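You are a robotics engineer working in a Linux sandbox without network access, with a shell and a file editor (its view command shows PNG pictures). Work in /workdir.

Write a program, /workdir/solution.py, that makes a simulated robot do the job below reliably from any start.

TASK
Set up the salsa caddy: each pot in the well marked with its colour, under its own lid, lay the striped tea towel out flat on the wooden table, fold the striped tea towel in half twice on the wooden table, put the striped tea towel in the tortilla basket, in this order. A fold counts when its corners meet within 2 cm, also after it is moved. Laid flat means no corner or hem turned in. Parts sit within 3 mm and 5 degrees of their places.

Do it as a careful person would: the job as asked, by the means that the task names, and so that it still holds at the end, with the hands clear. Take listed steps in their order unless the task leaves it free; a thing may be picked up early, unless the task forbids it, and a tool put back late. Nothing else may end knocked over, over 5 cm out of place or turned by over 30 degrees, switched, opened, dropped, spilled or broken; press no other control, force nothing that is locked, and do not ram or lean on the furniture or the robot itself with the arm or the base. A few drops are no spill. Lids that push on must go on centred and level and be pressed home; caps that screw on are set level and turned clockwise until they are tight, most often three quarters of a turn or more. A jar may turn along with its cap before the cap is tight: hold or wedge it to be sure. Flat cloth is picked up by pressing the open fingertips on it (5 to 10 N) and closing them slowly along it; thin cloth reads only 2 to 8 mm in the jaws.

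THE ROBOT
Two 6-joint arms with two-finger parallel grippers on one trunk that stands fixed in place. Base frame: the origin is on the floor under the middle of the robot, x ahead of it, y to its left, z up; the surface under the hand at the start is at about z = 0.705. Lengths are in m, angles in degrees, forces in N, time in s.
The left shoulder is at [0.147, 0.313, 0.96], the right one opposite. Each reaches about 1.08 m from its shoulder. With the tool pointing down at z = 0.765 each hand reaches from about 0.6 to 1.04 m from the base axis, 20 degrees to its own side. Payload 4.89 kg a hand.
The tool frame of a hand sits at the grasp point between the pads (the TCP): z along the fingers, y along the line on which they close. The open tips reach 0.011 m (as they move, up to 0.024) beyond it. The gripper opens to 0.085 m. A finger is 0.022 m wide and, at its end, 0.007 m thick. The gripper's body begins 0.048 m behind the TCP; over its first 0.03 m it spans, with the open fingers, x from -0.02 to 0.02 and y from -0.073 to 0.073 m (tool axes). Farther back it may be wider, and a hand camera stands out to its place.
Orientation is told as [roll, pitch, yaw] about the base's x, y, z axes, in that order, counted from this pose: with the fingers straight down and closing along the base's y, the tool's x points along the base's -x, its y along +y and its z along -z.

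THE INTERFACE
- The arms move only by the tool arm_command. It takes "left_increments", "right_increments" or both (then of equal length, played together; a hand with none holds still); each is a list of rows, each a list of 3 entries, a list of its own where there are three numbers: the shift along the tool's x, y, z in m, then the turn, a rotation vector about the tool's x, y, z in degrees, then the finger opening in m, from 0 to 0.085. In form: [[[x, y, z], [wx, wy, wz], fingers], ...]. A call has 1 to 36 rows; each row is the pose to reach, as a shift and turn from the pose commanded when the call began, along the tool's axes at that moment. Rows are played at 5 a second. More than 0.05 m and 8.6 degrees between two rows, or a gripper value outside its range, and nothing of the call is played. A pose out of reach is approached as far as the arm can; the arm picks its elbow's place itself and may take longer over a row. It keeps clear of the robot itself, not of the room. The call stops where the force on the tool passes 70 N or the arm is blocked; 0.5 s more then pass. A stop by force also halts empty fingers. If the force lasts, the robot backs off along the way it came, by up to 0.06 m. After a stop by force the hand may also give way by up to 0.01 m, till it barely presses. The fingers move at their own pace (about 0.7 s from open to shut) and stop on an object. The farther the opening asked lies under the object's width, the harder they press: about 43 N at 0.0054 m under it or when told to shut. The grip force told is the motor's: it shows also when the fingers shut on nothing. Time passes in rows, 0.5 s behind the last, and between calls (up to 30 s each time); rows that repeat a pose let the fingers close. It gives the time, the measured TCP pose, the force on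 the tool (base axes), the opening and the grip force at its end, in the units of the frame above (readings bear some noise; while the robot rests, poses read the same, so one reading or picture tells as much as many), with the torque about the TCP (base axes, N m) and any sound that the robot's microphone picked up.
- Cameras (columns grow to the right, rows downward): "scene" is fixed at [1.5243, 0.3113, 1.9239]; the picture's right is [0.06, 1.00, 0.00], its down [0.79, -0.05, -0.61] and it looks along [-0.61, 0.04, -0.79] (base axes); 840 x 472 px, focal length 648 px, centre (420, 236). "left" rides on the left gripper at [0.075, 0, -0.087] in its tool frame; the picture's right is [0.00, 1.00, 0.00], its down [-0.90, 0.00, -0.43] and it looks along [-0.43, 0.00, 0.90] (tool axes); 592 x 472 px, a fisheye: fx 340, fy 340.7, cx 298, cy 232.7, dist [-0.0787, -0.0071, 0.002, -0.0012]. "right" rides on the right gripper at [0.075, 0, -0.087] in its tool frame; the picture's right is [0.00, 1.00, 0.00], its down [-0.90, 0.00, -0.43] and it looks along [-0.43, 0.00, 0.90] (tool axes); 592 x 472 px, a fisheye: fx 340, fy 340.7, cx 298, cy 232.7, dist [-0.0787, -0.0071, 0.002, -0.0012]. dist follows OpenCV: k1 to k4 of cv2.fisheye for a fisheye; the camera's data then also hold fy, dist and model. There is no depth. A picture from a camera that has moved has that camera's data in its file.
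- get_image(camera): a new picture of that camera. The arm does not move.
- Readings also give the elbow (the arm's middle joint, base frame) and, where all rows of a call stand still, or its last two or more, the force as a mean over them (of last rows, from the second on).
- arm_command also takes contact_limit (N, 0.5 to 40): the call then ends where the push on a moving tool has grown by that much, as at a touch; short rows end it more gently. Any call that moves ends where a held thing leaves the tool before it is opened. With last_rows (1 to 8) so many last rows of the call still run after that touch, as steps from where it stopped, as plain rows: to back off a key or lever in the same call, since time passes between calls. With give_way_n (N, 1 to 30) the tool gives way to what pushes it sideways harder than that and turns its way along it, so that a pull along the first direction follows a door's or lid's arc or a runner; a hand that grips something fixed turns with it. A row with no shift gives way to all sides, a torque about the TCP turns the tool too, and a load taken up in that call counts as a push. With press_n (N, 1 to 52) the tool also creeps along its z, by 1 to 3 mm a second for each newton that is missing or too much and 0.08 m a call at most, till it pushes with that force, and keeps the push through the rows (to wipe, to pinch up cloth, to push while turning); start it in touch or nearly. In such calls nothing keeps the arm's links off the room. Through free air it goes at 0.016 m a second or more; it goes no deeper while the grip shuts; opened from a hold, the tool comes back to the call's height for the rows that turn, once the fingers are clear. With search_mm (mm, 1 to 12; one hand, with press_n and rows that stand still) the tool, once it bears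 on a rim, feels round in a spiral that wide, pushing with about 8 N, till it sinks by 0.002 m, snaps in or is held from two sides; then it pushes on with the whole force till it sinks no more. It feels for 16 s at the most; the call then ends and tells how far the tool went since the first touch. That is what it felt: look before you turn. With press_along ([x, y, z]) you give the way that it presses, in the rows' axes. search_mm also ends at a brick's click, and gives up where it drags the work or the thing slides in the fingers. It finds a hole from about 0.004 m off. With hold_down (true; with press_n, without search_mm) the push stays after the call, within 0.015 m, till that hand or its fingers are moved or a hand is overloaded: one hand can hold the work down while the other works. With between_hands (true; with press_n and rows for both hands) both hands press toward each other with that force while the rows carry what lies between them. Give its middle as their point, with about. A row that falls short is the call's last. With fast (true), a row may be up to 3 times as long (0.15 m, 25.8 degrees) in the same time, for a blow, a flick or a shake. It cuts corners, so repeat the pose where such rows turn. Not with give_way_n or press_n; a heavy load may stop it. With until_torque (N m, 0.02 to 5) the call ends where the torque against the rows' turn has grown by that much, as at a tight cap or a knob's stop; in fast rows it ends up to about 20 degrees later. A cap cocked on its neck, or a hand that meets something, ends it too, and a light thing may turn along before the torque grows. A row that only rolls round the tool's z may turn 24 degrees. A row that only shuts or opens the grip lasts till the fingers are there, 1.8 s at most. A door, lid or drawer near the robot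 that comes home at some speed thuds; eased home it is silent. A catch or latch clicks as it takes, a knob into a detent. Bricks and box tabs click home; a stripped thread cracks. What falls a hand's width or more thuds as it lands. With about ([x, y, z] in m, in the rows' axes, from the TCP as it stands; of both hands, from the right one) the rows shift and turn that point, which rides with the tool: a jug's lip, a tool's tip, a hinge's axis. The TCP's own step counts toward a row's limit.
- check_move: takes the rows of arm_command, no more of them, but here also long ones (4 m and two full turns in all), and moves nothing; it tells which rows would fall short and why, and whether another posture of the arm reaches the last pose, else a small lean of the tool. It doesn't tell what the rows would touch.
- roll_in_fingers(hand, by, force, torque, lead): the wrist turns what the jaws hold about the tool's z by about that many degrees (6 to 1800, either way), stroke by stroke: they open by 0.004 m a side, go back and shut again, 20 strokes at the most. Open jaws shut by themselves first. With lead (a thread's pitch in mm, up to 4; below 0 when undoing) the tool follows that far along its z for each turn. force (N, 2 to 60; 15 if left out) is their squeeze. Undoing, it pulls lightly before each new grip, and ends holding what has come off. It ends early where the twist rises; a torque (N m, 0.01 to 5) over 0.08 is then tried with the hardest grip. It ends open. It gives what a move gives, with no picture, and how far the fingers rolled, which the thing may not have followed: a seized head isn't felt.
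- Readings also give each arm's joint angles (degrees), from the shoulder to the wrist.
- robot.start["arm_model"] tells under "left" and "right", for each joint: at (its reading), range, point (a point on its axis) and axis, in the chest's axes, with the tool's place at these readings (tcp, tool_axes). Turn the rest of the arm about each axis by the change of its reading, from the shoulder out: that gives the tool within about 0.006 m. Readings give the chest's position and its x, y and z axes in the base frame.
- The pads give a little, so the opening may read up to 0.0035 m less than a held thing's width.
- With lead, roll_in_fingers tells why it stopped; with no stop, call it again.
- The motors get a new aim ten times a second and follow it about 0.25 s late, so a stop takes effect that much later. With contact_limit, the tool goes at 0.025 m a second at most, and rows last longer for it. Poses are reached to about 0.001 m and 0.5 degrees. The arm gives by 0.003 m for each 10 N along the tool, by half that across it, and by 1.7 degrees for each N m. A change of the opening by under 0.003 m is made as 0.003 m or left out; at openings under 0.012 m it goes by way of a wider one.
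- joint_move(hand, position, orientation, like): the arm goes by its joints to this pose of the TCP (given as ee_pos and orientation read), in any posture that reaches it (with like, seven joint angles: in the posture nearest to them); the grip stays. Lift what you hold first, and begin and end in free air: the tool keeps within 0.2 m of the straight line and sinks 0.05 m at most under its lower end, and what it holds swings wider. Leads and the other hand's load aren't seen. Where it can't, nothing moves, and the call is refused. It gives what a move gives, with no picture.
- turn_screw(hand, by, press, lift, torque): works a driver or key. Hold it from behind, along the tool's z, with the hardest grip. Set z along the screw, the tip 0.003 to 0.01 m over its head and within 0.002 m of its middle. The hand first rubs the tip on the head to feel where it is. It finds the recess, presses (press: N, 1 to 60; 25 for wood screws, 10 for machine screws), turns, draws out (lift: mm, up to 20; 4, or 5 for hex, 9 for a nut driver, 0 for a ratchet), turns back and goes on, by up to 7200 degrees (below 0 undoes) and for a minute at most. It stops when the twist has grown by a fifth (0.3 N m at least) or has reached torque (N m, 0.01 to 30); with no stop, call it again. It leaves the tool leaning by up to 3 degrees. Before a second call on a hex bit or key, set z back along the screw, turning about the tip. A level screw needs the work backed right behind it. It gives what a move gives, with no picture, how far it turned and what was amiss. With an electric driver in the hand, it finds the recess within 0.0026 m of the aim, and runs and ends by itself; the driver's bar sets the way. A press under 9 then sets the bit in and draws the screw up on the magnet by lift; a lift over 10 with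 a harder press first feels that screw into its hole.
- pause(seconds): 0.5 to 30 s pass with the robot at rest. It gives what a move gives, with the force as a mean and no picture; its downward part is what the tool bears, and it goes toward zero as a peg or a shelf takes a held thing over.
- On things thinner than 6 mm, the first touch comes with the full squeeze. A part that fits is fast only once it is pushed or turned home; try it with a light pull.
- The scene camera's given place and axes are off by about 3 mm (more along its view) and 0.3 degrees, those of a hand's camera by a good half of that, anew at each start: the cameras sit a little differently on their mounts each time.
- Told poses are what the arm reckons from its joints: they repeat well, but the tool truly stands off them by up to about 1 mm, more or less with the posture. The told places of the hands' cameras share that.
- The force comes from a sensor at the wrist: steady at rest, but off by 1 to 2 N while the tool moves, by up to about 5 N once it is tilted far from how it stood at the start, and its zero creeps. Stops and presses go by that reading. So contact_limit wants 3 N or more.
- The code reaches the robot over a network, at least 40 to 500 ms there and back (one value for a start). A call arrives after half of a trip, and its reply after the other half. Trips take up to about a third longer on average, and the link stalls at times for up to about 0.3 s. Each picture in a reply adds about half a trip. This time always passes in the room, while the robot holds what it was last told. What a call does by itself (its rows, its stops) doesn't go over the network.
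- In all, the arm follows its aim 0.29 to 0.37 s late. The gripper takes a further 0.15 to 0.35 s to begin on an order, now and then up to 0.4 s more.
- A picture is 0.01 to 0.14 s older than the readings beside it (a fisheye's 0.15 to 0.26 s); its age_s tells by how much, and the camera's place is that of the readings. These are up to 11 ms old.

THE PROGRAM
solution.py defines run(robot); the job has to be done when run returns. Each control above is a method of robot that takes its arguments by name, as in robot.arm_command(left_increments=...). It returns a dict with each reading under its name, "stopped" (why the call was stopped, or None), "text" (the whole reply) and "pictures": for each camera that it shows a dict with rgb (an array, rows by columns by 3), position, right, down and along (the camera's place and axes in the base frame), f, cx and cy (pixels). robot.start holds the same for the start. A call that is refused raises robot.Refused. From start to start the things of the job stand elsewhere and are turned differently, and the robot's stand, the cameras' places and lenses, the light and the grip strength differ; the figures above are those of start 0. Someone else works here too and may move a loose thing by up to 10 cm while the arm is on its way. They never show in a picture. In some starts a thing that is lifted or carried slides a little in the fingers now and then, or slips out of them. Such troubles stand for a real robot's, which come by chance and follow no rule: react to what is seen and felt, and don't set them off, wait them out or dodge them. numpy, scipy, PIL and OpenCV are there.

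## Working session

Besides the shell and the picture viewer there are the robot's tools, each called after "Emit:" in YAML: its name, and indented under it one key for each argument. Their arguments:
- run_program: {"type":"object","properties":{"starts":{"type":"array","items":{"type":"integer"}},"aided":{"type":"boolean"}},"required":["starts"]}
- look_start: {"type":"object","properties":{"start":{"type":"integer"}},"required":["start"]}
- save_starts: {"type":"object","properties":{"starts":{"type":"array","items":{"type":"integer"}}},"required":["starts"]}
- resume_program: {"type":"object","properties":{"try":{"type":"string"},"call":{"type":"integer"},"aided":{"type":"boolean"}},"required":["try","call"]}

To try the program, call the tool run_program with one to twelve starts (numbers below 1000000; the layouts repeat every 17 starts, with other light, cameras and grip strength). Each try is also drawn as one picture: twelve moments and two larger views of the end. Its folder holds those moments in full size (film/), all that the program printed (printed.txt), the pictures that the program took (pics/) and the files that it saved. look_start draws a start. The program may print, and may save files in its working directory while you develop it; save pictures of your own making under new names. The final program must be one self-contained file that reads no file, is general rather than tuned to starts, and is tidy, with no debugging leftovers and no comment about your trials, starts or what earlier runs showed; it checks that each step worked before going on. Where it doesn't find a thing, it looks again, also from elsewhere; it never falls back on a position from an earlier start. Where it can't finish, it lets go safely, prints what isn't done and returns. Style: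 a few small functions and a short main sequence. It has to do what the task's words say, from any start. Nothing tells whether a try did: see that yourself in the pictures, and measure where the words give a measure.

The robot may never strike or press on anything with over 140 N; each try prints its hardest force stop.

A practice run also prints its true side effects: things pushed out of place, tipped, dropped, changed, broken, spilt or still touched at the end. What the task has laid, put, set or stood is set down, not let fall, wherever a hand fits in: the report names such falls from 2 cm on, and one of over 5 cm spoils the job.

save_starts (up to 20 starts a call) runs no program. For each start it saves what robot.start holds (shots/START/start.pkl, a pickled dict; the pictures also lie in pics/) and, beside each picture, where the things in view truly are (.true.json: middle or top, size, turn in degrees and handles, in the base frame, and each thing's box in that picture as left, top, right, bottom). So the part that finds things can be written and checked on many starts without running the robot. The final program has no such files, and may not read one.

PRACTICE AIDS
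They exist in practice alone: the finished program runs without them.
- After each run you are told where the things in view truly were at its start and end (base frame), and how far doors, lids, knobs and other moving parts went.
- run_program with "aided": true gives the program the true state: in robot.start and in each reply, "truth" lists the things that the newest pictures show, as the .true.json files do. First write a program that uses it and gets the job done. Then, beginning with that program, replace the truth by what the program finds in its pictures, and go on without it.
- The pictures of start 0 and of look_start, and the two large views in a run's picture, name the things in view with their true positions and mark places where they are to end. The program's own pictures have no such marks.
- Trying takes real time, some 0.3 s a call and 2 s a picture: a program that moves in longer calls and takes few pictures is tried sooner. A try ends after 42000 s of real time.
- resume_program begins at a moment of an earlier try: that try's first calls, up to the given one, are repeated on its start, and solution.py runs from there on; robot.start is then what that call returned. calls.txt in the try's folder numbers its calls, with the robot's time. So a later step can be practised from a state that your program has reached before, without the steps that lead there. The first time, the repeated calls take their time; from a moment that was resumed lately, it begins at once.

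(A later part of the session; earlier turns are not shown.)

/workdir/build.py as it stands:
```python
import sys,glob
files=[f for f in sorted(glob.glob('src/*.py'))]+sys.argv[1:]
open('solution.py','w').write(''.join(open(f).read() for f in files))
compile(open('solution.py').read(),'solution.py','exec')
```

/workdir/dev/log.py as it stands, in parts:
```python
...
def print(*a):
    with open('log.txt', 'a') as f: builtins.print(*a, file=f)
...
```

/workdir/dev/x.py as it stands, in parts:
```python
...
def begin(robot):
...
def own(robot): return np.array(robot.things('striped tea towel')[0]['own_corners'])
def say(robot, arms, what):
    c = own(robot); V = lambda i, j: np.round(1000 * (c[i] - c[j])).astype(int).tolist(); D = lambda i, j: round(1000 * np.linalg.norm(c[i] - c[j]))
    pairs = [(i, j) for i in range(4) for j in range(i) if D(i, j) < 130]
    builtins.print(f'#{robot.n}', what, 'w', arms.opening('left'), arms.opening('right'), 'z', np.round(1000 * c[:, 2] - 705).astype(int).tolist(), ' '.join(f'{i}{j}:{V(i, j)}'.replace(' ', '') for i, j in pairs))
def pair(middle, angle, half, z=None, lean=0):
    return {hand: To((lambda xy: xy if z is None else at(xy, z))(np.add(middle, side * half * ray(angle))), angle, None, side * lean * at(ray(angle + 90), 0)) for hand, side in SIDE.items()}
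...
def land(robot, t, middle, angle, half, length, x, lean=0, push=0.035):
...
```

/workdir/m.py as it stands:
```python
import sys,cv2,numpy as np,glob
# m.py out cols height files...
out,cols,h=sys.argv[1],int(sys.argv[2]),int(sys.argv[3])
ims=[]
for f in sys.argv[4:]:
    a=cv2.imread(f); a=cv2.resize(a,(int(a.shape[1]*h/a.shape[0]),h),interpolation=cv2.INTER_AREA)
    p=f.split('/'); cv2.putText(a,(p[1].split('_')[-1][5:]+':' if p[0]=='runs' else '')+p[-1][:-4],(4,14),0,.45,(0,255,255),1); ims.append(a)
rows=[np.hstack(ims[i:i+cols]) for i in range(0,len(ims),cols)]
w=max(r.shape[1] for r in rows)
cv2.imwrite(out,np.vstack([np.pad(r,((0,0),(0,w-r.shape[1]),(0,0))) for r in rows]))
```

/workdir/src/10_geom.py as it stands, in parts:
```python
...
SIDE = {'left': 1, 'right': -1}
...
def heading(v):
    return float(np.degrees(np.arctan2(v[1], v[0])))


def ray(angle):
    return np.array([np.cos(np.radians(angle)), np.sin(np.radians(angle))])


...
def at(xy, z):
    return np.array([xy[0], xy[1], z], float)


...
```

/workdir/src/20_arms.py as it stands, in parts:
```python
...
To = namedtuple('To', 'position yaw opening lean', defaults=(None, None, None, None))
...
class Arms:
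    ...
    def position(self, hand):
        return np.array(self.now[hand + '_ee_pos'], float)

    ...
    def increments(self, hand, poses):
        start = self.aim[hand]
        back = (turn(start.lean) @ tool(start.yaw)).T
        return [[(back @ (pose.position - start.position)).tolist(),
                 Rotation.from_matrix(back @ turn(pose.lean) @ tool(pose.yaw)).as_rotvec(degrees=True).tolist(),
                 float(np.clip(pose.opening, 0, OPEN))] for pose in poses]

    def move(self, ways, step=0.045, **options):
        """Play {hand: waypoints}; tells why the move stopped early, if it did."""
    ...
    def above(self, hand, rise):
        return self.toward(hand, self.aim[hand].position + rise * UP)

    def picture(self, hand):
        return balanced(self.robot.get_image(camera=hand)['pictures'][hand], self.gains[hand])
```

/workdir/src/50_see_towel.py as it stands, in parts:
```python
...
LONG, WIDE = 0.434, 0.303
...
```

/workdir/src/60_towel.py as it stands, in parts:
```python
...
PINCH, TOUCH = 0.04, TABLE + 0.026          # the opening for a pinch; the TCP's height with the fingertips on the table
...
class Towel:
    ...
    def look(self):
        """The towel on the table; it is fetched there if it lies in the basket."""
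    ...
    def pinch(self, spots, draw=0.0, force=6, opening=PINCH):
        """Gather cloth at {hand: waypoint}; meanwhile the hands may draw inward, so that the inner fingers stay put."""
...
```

```bash
cd /workdir; tail -3 runs/020_start39/calls.txt; cat > dev/e21.py <<'E'
def run(robot):
    robot, arms, t = begin(robot)
    c = own(robot)[:, :2]; a, b = (c[0] + c[1]) / 2, (c[2] + c[3]) / 2
    way = ray(heading(b - a) - 90); near = (a + b) / 2 + 0.016 * way; far = (a + b) / 2 + (LONG / 2 - 0.02) * way
    middle, angle, half = (near + far) / 2, heading(far - near), np.linalg.norm(far - near) / 2
    t.pinch(pair(middle, angle, half), force=8); say(robot, arms, 'pinched')
    land(robot, t, middle, angle, half, WIDE / 2, 0.2)
    t.look()
E
python3 build.py dev/log.py dev/x.py dev/e21.py
```

```text
69 145.0 s arm_command
70 148.2 s arm_command
71 148.4 s get_image
```

Emit:
resume_program:
  try: "020_start39"
  call: 70
  aided: true

```text
start 39: the program crashed; ended at 151 s after 1 calls; force stops 0; side effects: none; picture: runs/021_start39/film.png
truly, at the start (base frame, m): salsa pot middle [0.668, 0.537, 0.738], turned 88.0 degrees; salsa lid middle [0.574, 0.394, 0.726], turned -50.0 degrees; salsa pot middle [0.686, 0.415, 0.738], turned -78.0 degrees; salsa lid middle [0.568, 0.658, 0.726], turned 167.0 degrees; salsa pot middle [0.668, 0.665, 0.736], turned 127.0 degrees; salsa lid middle [0.57, 0.539, 0.728], turned -133.0 degrees; striped tea towel middle [0.519, 0.18, 0.73], its own corners [[0.504, 0.141, 0.706], [0.494, 0.3, 0.706], [0.535, 0.242, 0.706], [0.531, 0.019, 0.706]], 22% lying open; wooden table top [0.686, -0.136, 0.705], turned 0.0 degrees; tortilla basket top [0.79, 0.19, 0.709], turned -87.0 degrees;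 salsa caddy middle [0.467, 0.52, 0.717], turned -90.0 degrees; salsa pot board middle [0.635, 0.531, 0.709], turned -87.0 degrees; coffee mill crank middle [0.69, -0.337, 0.903], turned to 0.0 degrees (shut 0.0, open 360.0); tortilla basket middle [0.79, 0.19, 0.725], turned -87.0 degrees
truly, at the end (base frame, m): salsa pot middle [0.668, 0.537, 0.738], turned 88.0 degrees; salsa lid middle [0.574, 0.394, 0.726], turned -50.0 degrees; salsa pot middle [0.686, 0.415, 0.738], turned -78.0 degrees; salsa lid middle [0.568, 0.658, 0.726], turned 167.0 degrees; salsa pot middle [0.668, 0.665, 0.736], turned 127.0 degrees; salsa lid middle [0.57, 0.539, 0.728], turned -133.0 degrees; striped tea towel middle [0.488, 0.119, 0.707], its own corners [[0.387, -0.039, 0.706], [0.385, -0.035, 0.708], [0.386, 0.28, 0.708], [0.387, 0.272, 0.706]], 50% lying open; wooden table top [0.686, -0.136, 0.705], turned 0.0 degrees; tortilla basket top [0.824, 0.185, 0.709], turned -90.0 degrees; tortilla basket middle [0.824, 0.185, 0.725], turned -90.0 degrees; coffee pad middle [0.8, -0.175, 0.723], turned 0.0 degrees; coffee pad middle [0.8, -0.175, 0.711], turned 0.0 degrees; teal gym shorts middle [0.47, -0.283, 0.74], its own corners (two of the hem, then the upper outer ends) [[0.519, -0.294, 0.706], [0.514, -0.177, 0.706], [0.403, -0.164, 0.71], [0.38, -0.312, 0.707]], the middle of its top edge [0.449, -0.206, 0.706], 18% lying open; coffee mill drawer middle [0.668, -0.27, 0.737], slid to 0.0 (shut 0.0, open 0.075); coffee mill middle [0.69, -0.27, 0.788], turned -90.0 degrees; salsa pot board middle [0.635, 0.531, 0.709], turned -87.0 degrees
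truly, parts that move: coffee mill crank turns from 0 (shut) to 360 (open) degrees: 0 at the start, 0 to 0 on the way, 0 at the end; coffee mill drawer slides from 0 (shut) to 75 (open) mm: 0 at the start, 0 to 0 on the way, 0 at the end
Traceback (most recent call last):
  File "solution.py", line 1173, in run
    t.pinch(pair(middle, angle, half), force=8); say(robot, arms, 'pinched')
    ~~~~~~~^^^^^^^^^^^^^^^^^^^^^^^^^^^^^^^^^^^^
  File "solution.py", line 851, in pinch
    self.carry({hand: [spot._replace(position=at(spot.position, TOUCH + rise), opening=opening) for rise in (0.13, 0.04)]
    ~~~~~~~~~~^^^^^^^^^^^^^^^^^^^^^^^^^^^^^^^^^^^^^^^^^^^^^^^^^^^^^^^^^^^^^^^^^^^^^^^^^^^^^^^^^^^^^^^^^^^^^^^^^^^^^^^^^^^
  File "solution.py", line 846, in carry
    raise Lost
<run_path>.Lost
```

```bash
cd /workdir && cat runs/021_start39/log.txt | cut -c1-400
```

```text
#1 t=151/4 l [0.5836,0.1202,0.8613] o=[0.2,-0.2,0.3] F=[0.3,0.0,0.1] w=0.0403 g=0.1  
#1 t=151/4 r [0.405,0.0961,0.8742] o=[0.0,0.0,0.0] F=[0.8,-0.4,0.1] w=0.0403 g=0.2  
   TOWEL [[0.387,-0.039,0.706],[0.385,-0.035,0.708],[0.386,0.28,0.708],[0.387,0.272,0.706]] open 0.5 top 0.717
```

```bash
cd /workdir; sed -i 's/t.pinch(pair(middle, angle, half), force=8)/t.pinch(pair(middle, angle, half, lean=12), force=8)/; s/WIDE \/ 2, 0.2)/WIDE \/ 2, 0.2, 12)/' dev/e21.py; python3 build.py dev/log.py dev/x.py dev/e21.py
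```

```text
(no output)
```

Emit:
resume_program:
  try: "020_start39"
  call: 70
  aided: true

```text
start 39: the program ran to its end; ended at 180 s after 14 calls; force stops 0; side effects: none; picture: runs/022_start39/film.png
truly, at the start (base frame, m): salsa pot middle [0.668, 0.537, 0.738], turned 88.0 degrees; salsa lid middle [0.574, 0.394, 0.726], turned -50.0 degrees; salsa pot middle [0.686, 0.415, 0.738], turned -78.0 degrees; salsa lid middle [0.568, 0.658, 0.726], turned 167.0 degrees; salsa pot middle [0.668, 0.665, 0.736], turned 127.0 degrees; salsa lid middle [0.57, 0.539, 0.728], turned -133.0 degrees; striped tea towel middle [0.519, 0.18, 0.73], its own corners [[0.504, 0.141, 0.706], [0.494, 0.3, 0.706], [0.535, 0.242, 0.706], [0.531, 0.019, 0.706]], 22% lying open; wooden table top [0.686, -0.136, 0.705], turned 0.0 degrees; tortilla basket top [0.79, 0.19, 0.709], turned -87.0 degrees; salsa caddy middle [0.467, 0.52, 0.717], turned -90.0 degrees; salsa pot board middle [0.635, 0.531, 0.709], turned -87.0 degrees; coffee mill crank middle [0.69, -0.337, 0.903], turned to 0.0 degrees (shut 0.0, open 360.0); tortilla basket middle [0.79, 0.19, 0.725], turned -87.0 degrees
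truly, at the end (base frame, m): salsa pot middle [0.668, 0.537, 0.738], turned 88.0 degrees; salsa lid middle [0.574, 0.394, 0.726], turned -50.0 degrees; salsa pot middle [0.686, 0.415, 0.738], turned -78.0 degrees; salsa lid middle [0.568, 0.658, 0.726], turned 167.0 degrees; salsa pot middle [0.668, 0.665, 0.736], turned 127.0 degrees; salsa lid middle [0.57, 0.539, 0.728], turned -133.0 degrees; striped tea towel middle [0.459, 0.147, 0.712], its own corners [[0.317, 0.184, 0.713], [0.399, 0.025, 0.706], [0.398, 0.021, 0.707], [0.315, 0.161, 0.708]], 34% lying open; wooden table top [0.686, -0.136, 0.705], turned 0.0 degrees; tortilla basket top [0.824, 0.185, 0.709], turned -90.0 degrees; coffee mill crank middle [0.69, -0.337, 0.903], turned to 0.0 degrees (shut 0.0, open 360.0); teal gym shorts middle [0.47, -0.283, 0.74], its own corners (two of the hem, then the upper outer ends) [[0.519, -0.294, 0.706], [0.514, -0.177, 0.706], [0.403, -0.164, 0.71], [0.38, -0.312, 0.707]], the middle of its top edge [0.449, -0.206, 0.706], 18% lying open; coffee mill middle [0.69, -0.27, 0.788], turned -90.0 degrees; coffee mill drawer middle [0.668, -0.27, 0.737], slid to 0.0 (shut 0.0, open 0.075); mug middle [0.644, -0.431, 0.751], turned 150.0 degrees
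truly, parts that move: coffee mill crank turns from 0 (shut) to 360 (open) degrees: 0 at the start, 0 to 0 on the way, 0 at the end; coffee mill drawer slides from 0 (shut) to 75 (open) mm: 0 at the start, 0 to 0 on the way, 0 at the end
#6 pinched w 0.0035 0.0029 z [1, 3, 4, 1] 10:[-5,11,2] 32:[7,7,-3]
#7 hang w 0.0035 0.0029 z [1, 44, 43, 1] 10:[-81,25,43] 20:[-81,36,42] 21:[0,11,-1] 30:[15,105,0] 32:[96,69,-42]
#8 beyond w 0.0032 0.0029 z [-157, -73, -73, -153] 21:[-5,-20,0] 30:[-5,-25,4]
#9 drawn w 0.0038 0.0029 z [7, 1, 2, 2] 21:[-2,-8,1] 30:[-2,-24,-5]
#12 released w 0.0195 0.0195 z [8, 1, 2, 3] 21:[-1,-4,1] 30:[-2,-23,-5]
```

```bash
cd /workdir; grep -v TOWEL runs/022_start39/log.txt | cut -c1-150
```

```text
#1 t=152/4 l [0.5837,0.1207,0.7715] o=[0.1,11.9,0.0] F=[0.0,0.0,0.2] w=0.0403 g=0.1  
#1 t=152/4 r [0.4014,0.1201,0.7716] o=[0.1,-11.9,-0.3] F=[-0.3,0.2,1.2] w=0.0403 g=0.2  
#2 t=154/10 l [0.5846,0.1201,0.7308] o=[0.1,11.8,0.0] F=[0.6,0.1,0.6] w=0.0403 g=0.2 {'contact_limit': 4} stopped in row 10 (right hand): the force on
#2 t=154/10 r [0.4022,0.1196,0.7318] o=[0.1,-11.9,-0.3] F=[0.3,-0.2,2.5] w=0.0403 g=0.6 {'contact_limit': 4} stopped in row 10 (right hand): the force
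#3 t=156/16 l [0.5839,0.1202,0.7304] o=[-0.1,11.5,0.0] F=[1.9,-0.2,9.2] w=0.0406 g=1.1 {'press_n': 8} 
#3 t=156/16 r [0.4022,0.1196,0.7314] o=[0.1,-11.9,-0.3] F=[0.0,-0.5,7.4] w=0.0406 g=0.6 {'press_n': 8} 
#4 t=158/28 l [0.5846,0.1196,0.7323] o=[0.0,12.0,0.0] F=[-0.5,-1.0,6.1] w=0.0096 g=0.9 {'press_n': 8} 
#4 t=158/28 r [0.4025,0.1198,0.7331] o=[0.1,-11.7,-0.3] F=[-0.3,-0.9,9.6] w=0.0125 g=1.4 {'press_n': 8} 
#5 t=160/41 l [0.5839,0.1199,0.7324] o=[0.0,11.9,0.0] F=[0.3,0.5,1.6] w=0.0045 g=16.4  
#5 t=160/41 r [0.4022,0.1199,0.7333] o=[0.2,-11.8,-0.3] F=[0.6,0.9,3.1] w=0.0029 g=8.1  
#6 t=161/50 l [0.5833,0.1202,0.7616] o=[0.0,11.9,0.0] F=[0.7,0.7,-0.8] w=0.0035 g=33.8  
#6 t=161/50 r [0.402,0.1193,0.7623] o=[0.1,-11.7,-0.3] F=[0.9,0.0,0.1] w=0.0029 g=7.4  
#7 t=163/63 l [0.582,0.1197,0.9158] o=[0.0,11.9,0.0] F=[0.5,0.1,-1.1] w=0.0035 g=34.1  
#7 t=163/63 r [0.4011,0.119,0.9166] o=[-0.2,-12.0,-0.2] F=[0.3,-0.1,0.5] w=0.0029 g=7.2  
#8 t=168/91 l [0.2985,0.2098,0.799] o=[0.0,11.9,90.1] F=[0.0,0.3,-0.3] w=0.0032 g=33.8  
#8 t=168/91 r [0.299,0.0289,0.8001] o=[0.0,-11.8,90.0] F=[0.9,-0.5,0.1] w=0.0029 g=7.4  
#9 t=172/112 l [0.541,0.2112,0.7404] o=[-0.2,12.2,89.9] F=[-1.2,0.5,3.2] w=0.0038 g=32.9  
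#9 t=172/112 r [0.5393,0.0296,0.7384] o=[-0.2,-11.9,90.1] F=[0.4,-0.7,-0.4] w=0.0029 g=7.9  
#10 t=174/122 l [0.5411,0.2113,0.7402] o=[-0.3,12.2,89.9] F=[-0.1,0.2,-0.2] w=0.0195 g=0.0  
#10 t=174/122 r [0.539,0.0295,0.7384] o=[-0.3,-11.9,90.1] F=[-0.2,-0.7,-0.6] w=0.0195 g=0.1  
#11 t=175/128 l [0.575,0.2112,0.739] o=[-0.2,12.2,89.9] F=[0.0,-0.6,-0.4] w=0.0195 g=0.1  
#11 t=175/128 r [0.5744,0.0299,0.7383] o=[-0.3,-11.9,90.1] F=[0.1,-0.5,-0.3] w=0.0195 g=0.1  
#12 t=176/131 l [0.5756,0.2115,0.8291] o=[-0.1,11.9,90.0] F=[0.4,0.2,-0.7] w=0.0195 g=0.0  
#12 t=176/131 r [0.5739,0.0297,0.8285] o=[-0.3,-11.9,90.1] F=[0.1,-0.4,-0.7] w=0.0195 g=0.1  
#13 t=179/135 l [0.5147,0.1204,1.1604] o=[-0.1,-0.1,-0.1] F=[-0.2,0.0,-0.2] w=0.0848 g=0.0  
#13 t=179/135 r [0.4585,-0.2998,1.0791] o=[0.3,-0.5,0.2] F=[0.8,-0.4,-0.5] w=0.0851 g=0.0  
#14 PIC left
```

```bash
cd /workdir && cat >> dev/x.py <<'E'
def nip(robot, t, hand, xy, yaw, force, opening, rows=1, lean=None, until=0.012):
    arms = t.arms; M = lambda *w, **k: arms.move({hand: list(w)}, **k)
    M(*[To(at(xy, TOUCH + r), yaw, opening, lean) for r in (0.08, 0.02)])
    M(arms.above(hand, -0.03), step=0.005, contact_limit=4)
    M(*[To()] * (2 + int(force > 12) * 4), press_n=force); z = arms.position(hand)[2]; f = arms.force(hand)[2]
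    M(*[To(opening=o) for o in np.linspace(opening, until, rows + 1)[1:]], press_n=force); w = arms.opening(hand); f2 = arms.force(hand)[2]
    M(arms.above(hand, 0.003 + 0.0003 * max(force - 8, 0))._replace(opening=0))
    M(arms.above(hand, 0.04), step=0.015)
    say(robot, arms, f'F{force} o{opening} rows{rows} z{z} f{f},{f2} w{w}')
def unnip(t, hand, opening):
    arms = t.arms; M = lambda *w, **k: arms.move({hand: list(w)}, **k)
    M(arms.above(hand, -0.04), step=0.015); M(To(), To(opening=opening), To(), press_n=3); M(arms.above(hand, 0.06))
E
cat > dev/e22.py <<'E'
def run(robot):
    robot, arms, t = begin(robot)
    c = own(robot)[:, :2]; a, b = (c[0] + c[1]) / 2, (c[2] + c[3]) / 2
    for dy, force, opening, rows in ((-0.093, 20, 0.04, 1), (0.093, 8, 0.04, 10), (0, 35, 0.04, 5)):
        nip(robot, t, 'right', (a + b) / 2 + (0.016, dy), 0, force, opening, rows); unnip(t, 'right', opening)
E
python3 build.py dev/log.py dev/x.py dev/e22.py
```

```text
(no output)
```

Emit:
resume_program:
  try: "020_start39"
  call: 70
  aided: true

```text
start 39: the program ran to its end; ended at 222 s after 27 calls; force stops 1, the hardest at 99 N; side effects: none; picture: runs/023_start39/film.png
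truly, at the start (base frame, m): salsa pot middle [0.668, 0.537, 0.738], turned 88.0 degrees; salsa lid middle [0.574, 0.394, 0.726], turned -50.0 degrees; salsa pot middle [0.686, 0.415, 0.738], turned -78.0 degrees; salsa lid middle [0.568, 0.658, 0.726], turned 167.0 degrees; salsa pot middle [0.668, 0.665, 0.736], turned 127.0 degrees; salsa lid middle [0.57, 0.539, 0.728], turned -133.0 degrees; striped tea towel middle [0.519, 0.18, 0.73], its own corners [[0.504, 0.141, 0.706], [0.494, 0.3, 0.706], [0.535, 0.242, 0.706], [0.531, 0.019, 0.706]], 22% lying open; wooden table top [0.686, -0.136, 0.705], turned 0.0 degrees; tortilla basket top [0.79, 0.19, 0.709], turned -87.0 degrees; salsa caddy middle [0.467, 0.52, 0.717], turned -90.0 degrees; salsa pot board middle [0.635, 0.531, 0.709], turned -87.0 degrees; coffee mill crank middle [0.69, -0.337, 0.903], turned to 0.0 degrees (shut 0.0, open 360.0); tortilla basket middle [0.79, 0.19, 0.725], turned -87.0 degrees
truly, at the end (base frame, m): salsa pot middle [0.668, 0.537, 0.738], turned 88.0 degrees; salsa lid middle [0.574, 0.394, 0.726], turned -50.0 degrees; salsa pot middle [0.686, 0.415, 0.738], turned -78.0 degrees; salsa lid middle [0.568, 0.658, 0.726], turned 167.0 degrees; salsa pot middle [0.668, 0.665, 0.736], turned 127.0 degrees; salsa lid middle [0.57, 0.539, 0.728], turned -133.0 degrees; striped tea towel middle [0.467, 0.121, 0.709], its own corners [[0.364, -0.021, 0.706], [0.352, 0.002, 0.706], [0.352, 0.251, 0.706], [0.372, 0.266, 0.707]], 47% lying open; tortilla basket top [0.824, 0.185, 0.709], turned -90.0 degrees; salsa caddy middle [0.467, 0.52, 0.717], turned -90.0 degrees; teal gym shorts middle [0.47, -0.283, 0.74], its own corners (two of the hem, then the upper outer ends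) [[0.519, -0.294, 0.706], [0.514, -0.177, 0.706], [0.403, -0.164, 0.71], [0.38, -0.312, 0.707]], the middle of its top edge [0.449, -0.206, 0.706], 18% lying open; tortilla basket middle [0.824, 0.185, 0.725], turned -90.0 degrees
truly, parts that move: coffee mill crank turns from 0 (shut) to 360 (open) degrees: 0 at the start, 0 to 0 on the way, 0 at the end; coffee mill drawer slides from 0 (shut) to 75 (open) mm: 0 at the start, 0 to 0 on the way, 0 at the end
#6 F20 o0.04 rows1 z0.7298 f19.5,19.2 w0.0109 w 0.0851 0.0029 z [1, 2, 1, 1] 10:[-8,47,1] 32:[15,9,0]
#15 F8 o0.04 rows10 z0.7299 f7.1,7.4 w0.0112 w 0.0851 0.0026 z [1, 1, 16, 1] 10:[-13,21,0] 32:[17,43,-15]
#24 F35 o0.04 rows5 z0.7229 f18.0,28.7 w0.088 w 0.0851 0.0547 z [1, 1, 1, 2] 10:[-12,21,0] 32:[18,17,1]
```

```bash
cd /workdir; cat > dev/e23.py <<'E'
def run(robot):
    real = robot; robot, arms, t = begin(robot); first = True
    for x in (0.33, 0.38):
      for hand, ys in (('left', (0.15, 0.25, 0.35)), ('right', (-0.08, 0.03, 0.12, 0.2))):
        for y in ys:
            out = []
            for yaw in (90, -90):
                for tilt in (30, 45, 60):
                    lean = np.array([0, -tilt, 0.])
                    rows = arms.increments(hand, [To(at((x + .1, y), 0.9), yaw, .06, lean / 2), To(at((x - 0.01, y), 0.8), yaw, .06, lean), To(at((x - 0.015, y), 0.71), yaw, .06, lean)])
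                    r = real.check_move(**{hand + '_increments': rows}); text = r['text']
                    print(x, hand, y, yaw, tilt, text)
                    out.append(text[:0] + ('.' if 'short' not in text and 'not' not in text else 'X'))
                    if first: builtins.print(text[:300]); first = False
            builtins.print(x, hand, y, ''.join(out), end='; ')
E
python3 build.py dev/log.py dev/x.py dev/e23.py
```

```text
(no output)
```

Emit:
resume_program:
  try: "020_start39"
  call: 70
  aided: true

```text
start 39: the program ran to its end; ended at 165 s after 84 calls; force stops 0; side effects: none; picture: runs/024_start39/film.png
truly, at the start (base frame, m): salsa pot middle [0.668, 0.537, 0.738], turned 88.0 degrees; salsa lid middle [0.574, 0.394, 0.726], turned -50.0 degrees; salsa pot middle [0.686, 0.415, 0.738], turned -78.0 degrees; salsa lid middle [0.568, 0.658, 0.726], turned 167.0 degrees; salsa pot middle [0.668, 0.665, 0.736], turned 127.0 degrees; salsa lid middle [0.57, 0.539, 0.728], turned -133.0 degrees; striped tea towel middle [0.519, 0.18, 0.73], its own corners [[0.504, 0.141, 0.706], [0.494, 0.3, 0.706], [0.535, 0.242, 0.706], [0.531, 0.019, 0.706]], 22% lying open; wooden table top [0.686, -0.136, 0.705], turned 0.0 degrees; tortilla basket top [0.79, 0.19, 0.709], turned -87.0 degrees; salsa caddy middle [0.467, 0.52, 0.717], turned -90.0 degrees; salsa pot board middle [0.635, 0.531, 0.709], turned -87.0 degrees; coffee mill crank middle [0.69, -0.337, 0.903], turned to 0.0 degrees (shut 0.0, open 360.0); tortilla basket middle [0.79, 0.19, 0.725], turned -87.0 degrees
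truly, at the end (base frame, m): salsa pot middle [0.668, 0.537, 0.738], turned 88.0 degrees; salsa lid middle [0.574, 0.394, 0.726], turned -50.0 degrees; salsa pot middle [0.686, 0.415, 0.738], turned -78.0 degrees; salsa lid middle [0.568, 0.658, 0.726], turned 167.0 degrees; salsa pot middle [0.668, 0.665, 0.736], turned 127.0 degrees; salsa lid middle [0.57, 0.539, 0.728], turned -133.0 degrees; striped tea towel middle [0.488, 0.119, 0.707], its own corners [[0.387, -0.039, 0.706], [0.385, -0.035, 0.708], [0.386, 0.28, 0.708], [0.387, 0.272, 0.706]], 50% lying open; wooden table top [0.686, -0.136, 0.705], turned 0.0 degrees; tortilla basket top [0.824, 0.185, 0.709], turned -90.0 degrees; coffee mill crank middle [0.69, -0.337, 0.903], turned to 0.0 degrees (shut 0.0, open 360.0); teal gym shorts middle [0.47, -0.283, 0.74], its own corners (two of the hem, then the upper outer ends) [[0.519, -0.294, 0.706], [0.514, -0.177, 0.706], [0.403, -0.164, 0.71], [0.38, -0.312, 0.707]], the middle of its top edge [0.449, -0.206, 0.706], 18% lying open; coffee mill middle [0.69, -0.27, 0.788], turned -90.0 degrees; coffee mill drawer middle [0.668, -0.27, 0.737], slid to 0.0 (shut 0.0, open 0.075); mug middle [0.644, -0.431, 0.751], turned 150.0 degrees
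truly, parts that move: coffee mill crank turns from 0 (shut) to 360 (open) degrees: 0 at the start, 0 to 0 on the way, 0 at the end; coffee mill drawer slides from 0 (shut) to 75 (open) mm: 0 at the start, 0 to 0 on the way, 0 at the end
every row is in reach
0.33 left 0.15 .XX.XX; 0.33 left 0.25 XXXXXX; 0.33 left 0.35 XXXXXX; 0.33 right -0.08 .XX.XX; 0.33 right 0.03 .XX.XX; 0.33 right 0.12 .XX.XX; 0.33 right 0.2 ..X..X; 0.38 left 0.15 .XX.XX; 0.38 left 0.25 XXXXXX; 0.38 left 0.35 XXXXXX; 0.38 right -0.08 .XX.XX; 0.38 right 0.03 .XX.XX; 0.38 right 0.12 .XX.XX; 0.38 right 0.2 .XX.XX;
```

```bash
cd /workdir; grep -v TOWEL runs/024_start39/log.txt | cut -c1-230 | grep "^0.33" | head -42
```

```text
0.33 left 0.15 90 30 every row is in reach
0.33 left 0.15 90 45 left hand would fall short: row 3 (row 3: the arm would meet the robot's body; short by 0.045 m and 0.0 degrees; no clear posture reaches the last pose from here; it does with the tool turned by [-11.0, 0.0, -
0.33 left 0.15 90 60 left hand would fall short: row 2, 3 (row 2: the arm would meet the robot's body; short by 0.015 m and 3.0 degrees; no clear posture reaches the last pose from here; it does with the tool turned by [-11.0, 21.
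0.33 left 0.15 -90 30 every row is in reach
0.33 left 0.15 -90 45 left hand would fall short: row 3 (row 3: the arm would meet the robot's body; short by 0.045 m and 0.0 degrees; no clear posture reaches the last pose from here; it does with the tool turned by [0.0, 15.0, 0
0.33 left 0.15 -90 60 left hand would fall short: row 2, 3 (row 2: the arm would meet the robot's body; short by 0.015 m and 3.0 degrees; no clear posture reaches the last pose from here; it does with the tool turned by [0.0, 30.0
0.33 left 0.25 90 30 left hand would fall short: row 2, 3 (row 2: the arm would meet the robot's body; short by 0.059 m and 7.0 degrees; no clear posture reaches the last pose from here; it does with the tool turned by [0.0, -15.0
0.33 left 0.25 90 45 left hand would fall short: row 2, 3 (row 2: the arm would meet the robot's body; short by 0.091 m and 14.0 degrees; another posture of the arm reaches the last pose)
0.33 left 0.25 90 60 left hand would fall short: row 2, 3 (row 2: the arm would meet the robot's body; short by 0.115 m and 26.0 degrees; no clear posture reaches the last pose from here; it does with the tool turned by [0.0, 15.0
0.33 left 0.25 -90 30 left hand would fall short: row 2, 3 (row 2: the arm would meet the robot's body; short by 0.059 m and 7.0 degrees; no clear posture reaches the last pose from here; it does with the tool turned by [9.0, 11.0
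0.33 left 0.25 -90 45 left hand would fall short: row 2, 3 (row 2: the arm would meet the robot's body; short by 0.091 m and 14.0 degrees; another posture of the arm reaches the last pose)
0.33 left 0.25 -90 60 left hand would fall short: row 2, 3 (row 2: the arm would meet the robot's body; short by 0.113 m and 25.0 degrees; no clear posture reaches the last pose from here; it does with the tool turned by [0.0, 15.
0.33 left 0.35 90 30 left hand would fall short: row 2, 3 (row 2: the arm would meet the robot's body; short by 0.091 m and 10.0 degrees; no clear posture reaches the last pose from here; it does with the tool turned by [0.0, 15.0
0.33 left 0.35 90 45 left hand would fall short: row 2, 3 (row 2: the arm would meet the robot's body; short by 0.119 m and 20.0 degrees; no clear posture reaches the last pose from here; it does with the tool turned by [0.0, 30.0
0.33 left 0.35 90 60 left hand would fall short: row 2, 3 (row 2: the arm would meet the robot's body; short by 0.141 m and 31.0 degrees; no clear posture reaches the last pose from here; it does with the tool turned by [10.0, 21.
0.33 left 0.35 -90 30 left hand would fall short: row 2, 3 (row 2: the arm would meet the robot's body; short by 0.091 m and 10.0 degrees; no clear posture reaches the last pose from here; it does with the tool turned by [0.0, 15.
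0.33 left 0.35 -90 45 left hand would fall short: row 2, 3 (row 2: the arm would meet the robot's body; short by 0.119 m and 20.0 degrees; no clear posture reaches the last pose from here; it does with the tool turned by [0.0, 30.
0.33 left 0.35 -90 60 left hand would fall short: row 2, 3 (row 2: the arm would meet the robot's body; short by 0.141 m and 31.0 degrees; no clear posture reaches the last pose from here; it does with the tool turned by [10.0, 21
0.33 right -0.08 90 30 every row is in reach
0.33 right -0.08 90 45 right hand would fall short: row 3 (row 3: the arm would meet the robot's body; short by 0.03 m and 0.0 degrees; no clear posture reaches the last pose from here; it does with the tool turned by [-11.0, 0.0,
0.33 right -0.08 90 60 right hand would fall short: row 2, 3 (row 2: the arm would meet the robot's body; short by 0.008 m and 2.0 degrees; no clear posture reaches the last pose from here; it does with the tool turned by [-11.0, 
0.33 right -0.08 -90 30 every row is in reach
0.33 right -0.08 -90 45 right hand would fall short: row 3 (row 3: the arm would meet the robot's body; short by 0.03 m and 0.0 degrees; no clear posture reaches the last pose from here; it does with the tool turned by [0.0, 15.0,
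0.33 right -0.08 -90 60 right hand would fall short: row 2, 3 (row 2: the arm would meet the robot's body; short by 0.008 m and 2.0 degrees; no clear posture reaches the last pose from here; it does with the tool turned by [0.0, 3
0.33 right 0.03 90 30 every row is in reach
0.33 right 0.03 90 45 right hand would fall short: row 3 (row 3: the arm would meet the robot's body; short by 0.013 m and 0.0 degrees; no clear posture reaches the last pose from here; it does with the tool turned by [-11.0, 0.0,
0.33 right 0.03 90 60 right hand would fall short: row 3 (row 3: the arm would meet the robot's body; short by 0.086 m and 0.0 degrees; no clear posture reaches the last pose from here; it does with the tool turned by [-11.0, 21.0
0.33 right 0.03 -90 30 every row is in reach
0.33 right 0.03 -90 45 right hand would fall short: row 3 (row 3: the arm would meet the robot's body; short by 0.013 m and 0.0 degrees; no clear posture reaches the last pose from here; it does with the tool turned by [0.0, 15.0,
0.33 right 0.03 -90 60 right hand would fall short: row 3 (row 3: the arm would meet the robot's body; short by 0.086 m and 0.0 degrees; no clear posture reaches the last pose from here; it does with the tool turned by [0.0, 30.0,
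0.33 right 0.12 90 30 every row is in reach
0.33 right 0.12 90 45 right hand would fall short: row 3 (row 3: the arm would meet the robot's body; short by 0.006 m and 0.0 degrees; no clear posture reaches the last pose from here; it does with the tool turned by [-11.0, 0.0,
0.33 right 0.12 90 60 right hand would fall short: row 3 (row 3: the arm would meet the robot's body; short by 0.073 m and 0.0 degrees; no clear posture reaches the last pose from here; it does with the tool turned by [-11.0, 21.0
0.33 right 0.12 -90 30 every row is in reach
0.33 right 0.12 -90 45 right hand would fall short: row 3 (row 3: the arm would meet the robot's body; short by 0.006 m and 0.0 degrees; no clear posture reaches the last pose from here; it does with the tool turned by [0.0, 15.0,
0.33 right 0.12 -90 60 right hand would fall short: row 3 (row 3: the arm would meet the robot's body; short by 0.073 m and 0.0 degrees; no clear posture reaches the last pose from here; it does with the tool turned by [0.0, 30.0,
0.33 right 0.2 90 30 every row is in reach
0.33 right 0.2 90 45 every row is in reach
0.33 right 0.2 90 60 right hand would fall short: row 2, 3 (row 2: the arm would meet the other arm; short by 0.011 m and 2.0 degrees; no clear posture reaches the last pose from here; it does with the tool turned by [0.0, 15.0, 0
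0.33 right 0.2 -90 30 every row is in reach
0.33 right 0.2 -90 45 every row is in reach
0.33 right 0.2 -90 60 right hand would fall short: row 2, 3 (row 2: the arm would meet the other arm; short by 0.011 m and 2.0 degrees; no clear posture reaches the last pose from here; it does with the tool turned by [0.0, 15.0, 
```

```bash
cd /workdir; cat > dev/e24.py <<'E'
def run(robot):
    robot, arms, t = begin(robot)
    c = own(robot)[:, :2]; a, b = (c[0] + c[1]) / 2, (c[2] + c[3]) / 2
    way = ray(heading(b - a) - 90); hem = (a + b) / 2; angle = heading(way); side = at(ray(angle + 90), 0)
    nip(robot, t, 'left', hem + (LONG / 2 - 0.02) * way, angle, 8, 0.06, lean=20 * side)
    arms.move({'left': [arms.above('left', -0.025)]})
    arms.move({'right': [To(at(hem - 0.03 * way, TOUCH + 0.08), angle, 0.06, -20 * side)]}); arms.picture('right')
    R = lambda *w, **k: arms.move({'right': list(w)}, **k)
    for d in (0.09, 0.05, 0.015):
        R(To(at(hem + d * way, TOUCH + 0.03), angle, 0.05, -20 * side))
        R(arms.above('right', -0.04), step=0.005, contact_limit=4)
        R(To(opening=0.012), press_n=5); R(arms.above('right', 0.003)._replace(opening=0)); R(arms.above('right', 0.015)); say(robot, arms, f'zip {d}')
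        if d > 0.02: R(arms.above('right', -0.012)); R(To(opening=0.03))
    middle = hem + (LONG / 2 - 0.005) / 2 * way; t.holding = set(SIDE)
    land(robot, t, middle, angle, (LONG / 2 - 0.035) / 2, WIDE / 2, 0.2, 20)
    t.look()
E
python3 build.py dev/log.py dev/x.py dev/e24.py
```

```text
(no output)
```

Emit:
resume_program:
  try: "020_start39"
  call: 70
  aided: true

```text
start 39: the program ran to its end; ended at 214 s after 36 calls; force stops 0; side effects: none; picture: runs/025_start39/film.png
truly, at the start (base frame, m): salsa pot middle [0.668, 0.537, 0.738], turned 88.0 degrees; salsa lid middle [0.574, 0.394, 0.726], turned -50.0 degrees; salsa pot middle [0.686, 0.415, 0.738], turned -78.0 degrees; salsa lid middle [0.568, 0.658, 0.726], turned 167.0 degrees; salsa pot middle [0.668, 0.665, 0.736], turned 127.0 degrees; salsa lid middle [0.57, 0.539, 0.728], turned -133.0 degrees; striped tea towel middle [0.519, 0.18, 0.73], its own corners [[0.504, 0.141, 0.706], [0.494, 0.3, 0.706], [0.535, 0.242, 0.706], [0.531, 0.019, 0.706]], 22% lying open; wooden table top [0.686, -0.136, 0.705], turned 0.0 degrees; tortilla basket top [0.79, 0.19, 0.709], turned -87.0 degrees; salsa caddy middle [0.467, 0.52, 0.717], turned -90.0 degrees; salsa pot board middle [0.635, 0.531, 0.709], turned -87.0 degrees; coffee mill crank middle [0.69, -0.337, 0.903], turned to 0.0 degrees (shut 0.0, open 360.0); tortilla basket middle [0.79, 0.19, 0.725], turned -87.0 degrees
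truly, at the end (base frame, m): salsa pot middle [0.668, 0.537, 0.738], turned 88.0 degrees; salsa lid middle [0.574, 0.394, 0.726], turned -50.0 degrees; salsa pot middle [0.686, 0.415, 0.738], turned -78.0 degrees; salsa lid middle [0.568, 0.658, 0.726], turned 167.0 degrees; salsa pot middle [0.668, 0.665, 0.736], turned 127.0 degrees; salsa lid middle [0.57, 0.539, 0.728], turned -133.0 degrees; striped tea towel middle [0.535, 0.113, 0.71], its own corners [[0.474, 0.004, 0.706], [0.506, 0.004, 0.706], [0.471, 0.001, 0.709], [0.472, 0.007, 0.707]], 25% lying open; wooden table top [0.686, -0.136, 0.705], turned 0.0 degrees; tortilla basket top [0.824, 0.185, 0.709], turned -90.0 degrees; coffee mill crank middle [0.69, -0.337, 0.903], turned to 0.0 degrees (shut 0.0, open 360.0); teal gym shorts middle [0.47, -0.283, 0.74], its own corners (two of the hem, then the upper outer ends) [[0.519, -0.294, 0.706], [0.514, -0.177, 0.706], [0.403, -0.164, 0.71], [0.38, -0.312, 0.707]], the middle of its top edge [0.449, -0.206, 0.706], 18% lying open; coffee mill middle [0.69, -0.27, 0.788], turned -90.0 degrees; coffee mill drawer middle [0.668, -0.27, 0.737], slid to 0.0 (shut 0.0, open 0.075); mug middle [0.644, -0.431, 0.751], turned 150.0 degrees
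truly, parts that move: coffee mill crank turns from 0 (shut) to 360 (open) degrees: 0 at the start, 0 to 0 on the way, 0 at the end; coffee mill drawer slides from 0 (shut) to 75 (open) mm: 0 at the start, 0 to 0 on the way, 0 at the end
#6 F8 o0.06 rows1 z0.7273 f9.4,8.0 w0.0109 w 0.0038 0.0848 z [1, 3, 4, 1] 10:[-3,3,2] 32:[-1,-6,-3]
#14 zip 0.09 w 0.0038 0.0035 z [1, 3, 3, 1] 10:[-1,15,2] 32:[-2,-6,-2]
#21 zip 0.05 w 0.0038 0.0035 z [1, 3, 3, 1] 10:[0,22,2] 32:[0,-5,-2]
#28 zip 0.015 w 0.0038 0.0051 z [1, 3, 3, 1] 10:[2,18,2] 32:[6,6,-2]
#29 hang w 0.0038 0.0051 z [97, 121, 101, 96] 10:[0,-4,24] 20:[-4,11,4] 21:[-4,15,-20] 30:[10,2,-1] 31:[10,6,-25] 32:[14,-9,-5]
#30 beyond w 0.0038 0.0048 z [-21, 4, -16, -22] 10:[3,1,25] 20:[-10,-5,5] 21:[-13,-6,-20] 30:[-2,10,-1] 31:[-5,9,-26] 32:[8,15,-6]
#31 drawn w 0.0038 0.0048 z [1, 1, 3, 2] 10:[32,3,0] 20:[-3,-4,2] 21:[-35,-7,2] 30:[-2,3,1] 31:[-34,0,1] 32:[1,7,-1]
#34 released w 0.0198 0.0198 z [1, 1, 4, 2] 10:[32,0,0] 20:[-3,-3,3] 21:[-35,-3,3] 30:[-2,3,1] 31:[-34,3,1] 32:[1,6,-2]
```

```bash
cd /workdir && ls runs/025_start39/pics/*.png; python3 m.py viz/a.png 3 472 runs/025_start39/pics/*.png
```

```text
runs/025_start39/pics/107_right.png
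runs/025_start39/pics/139_left.png
```

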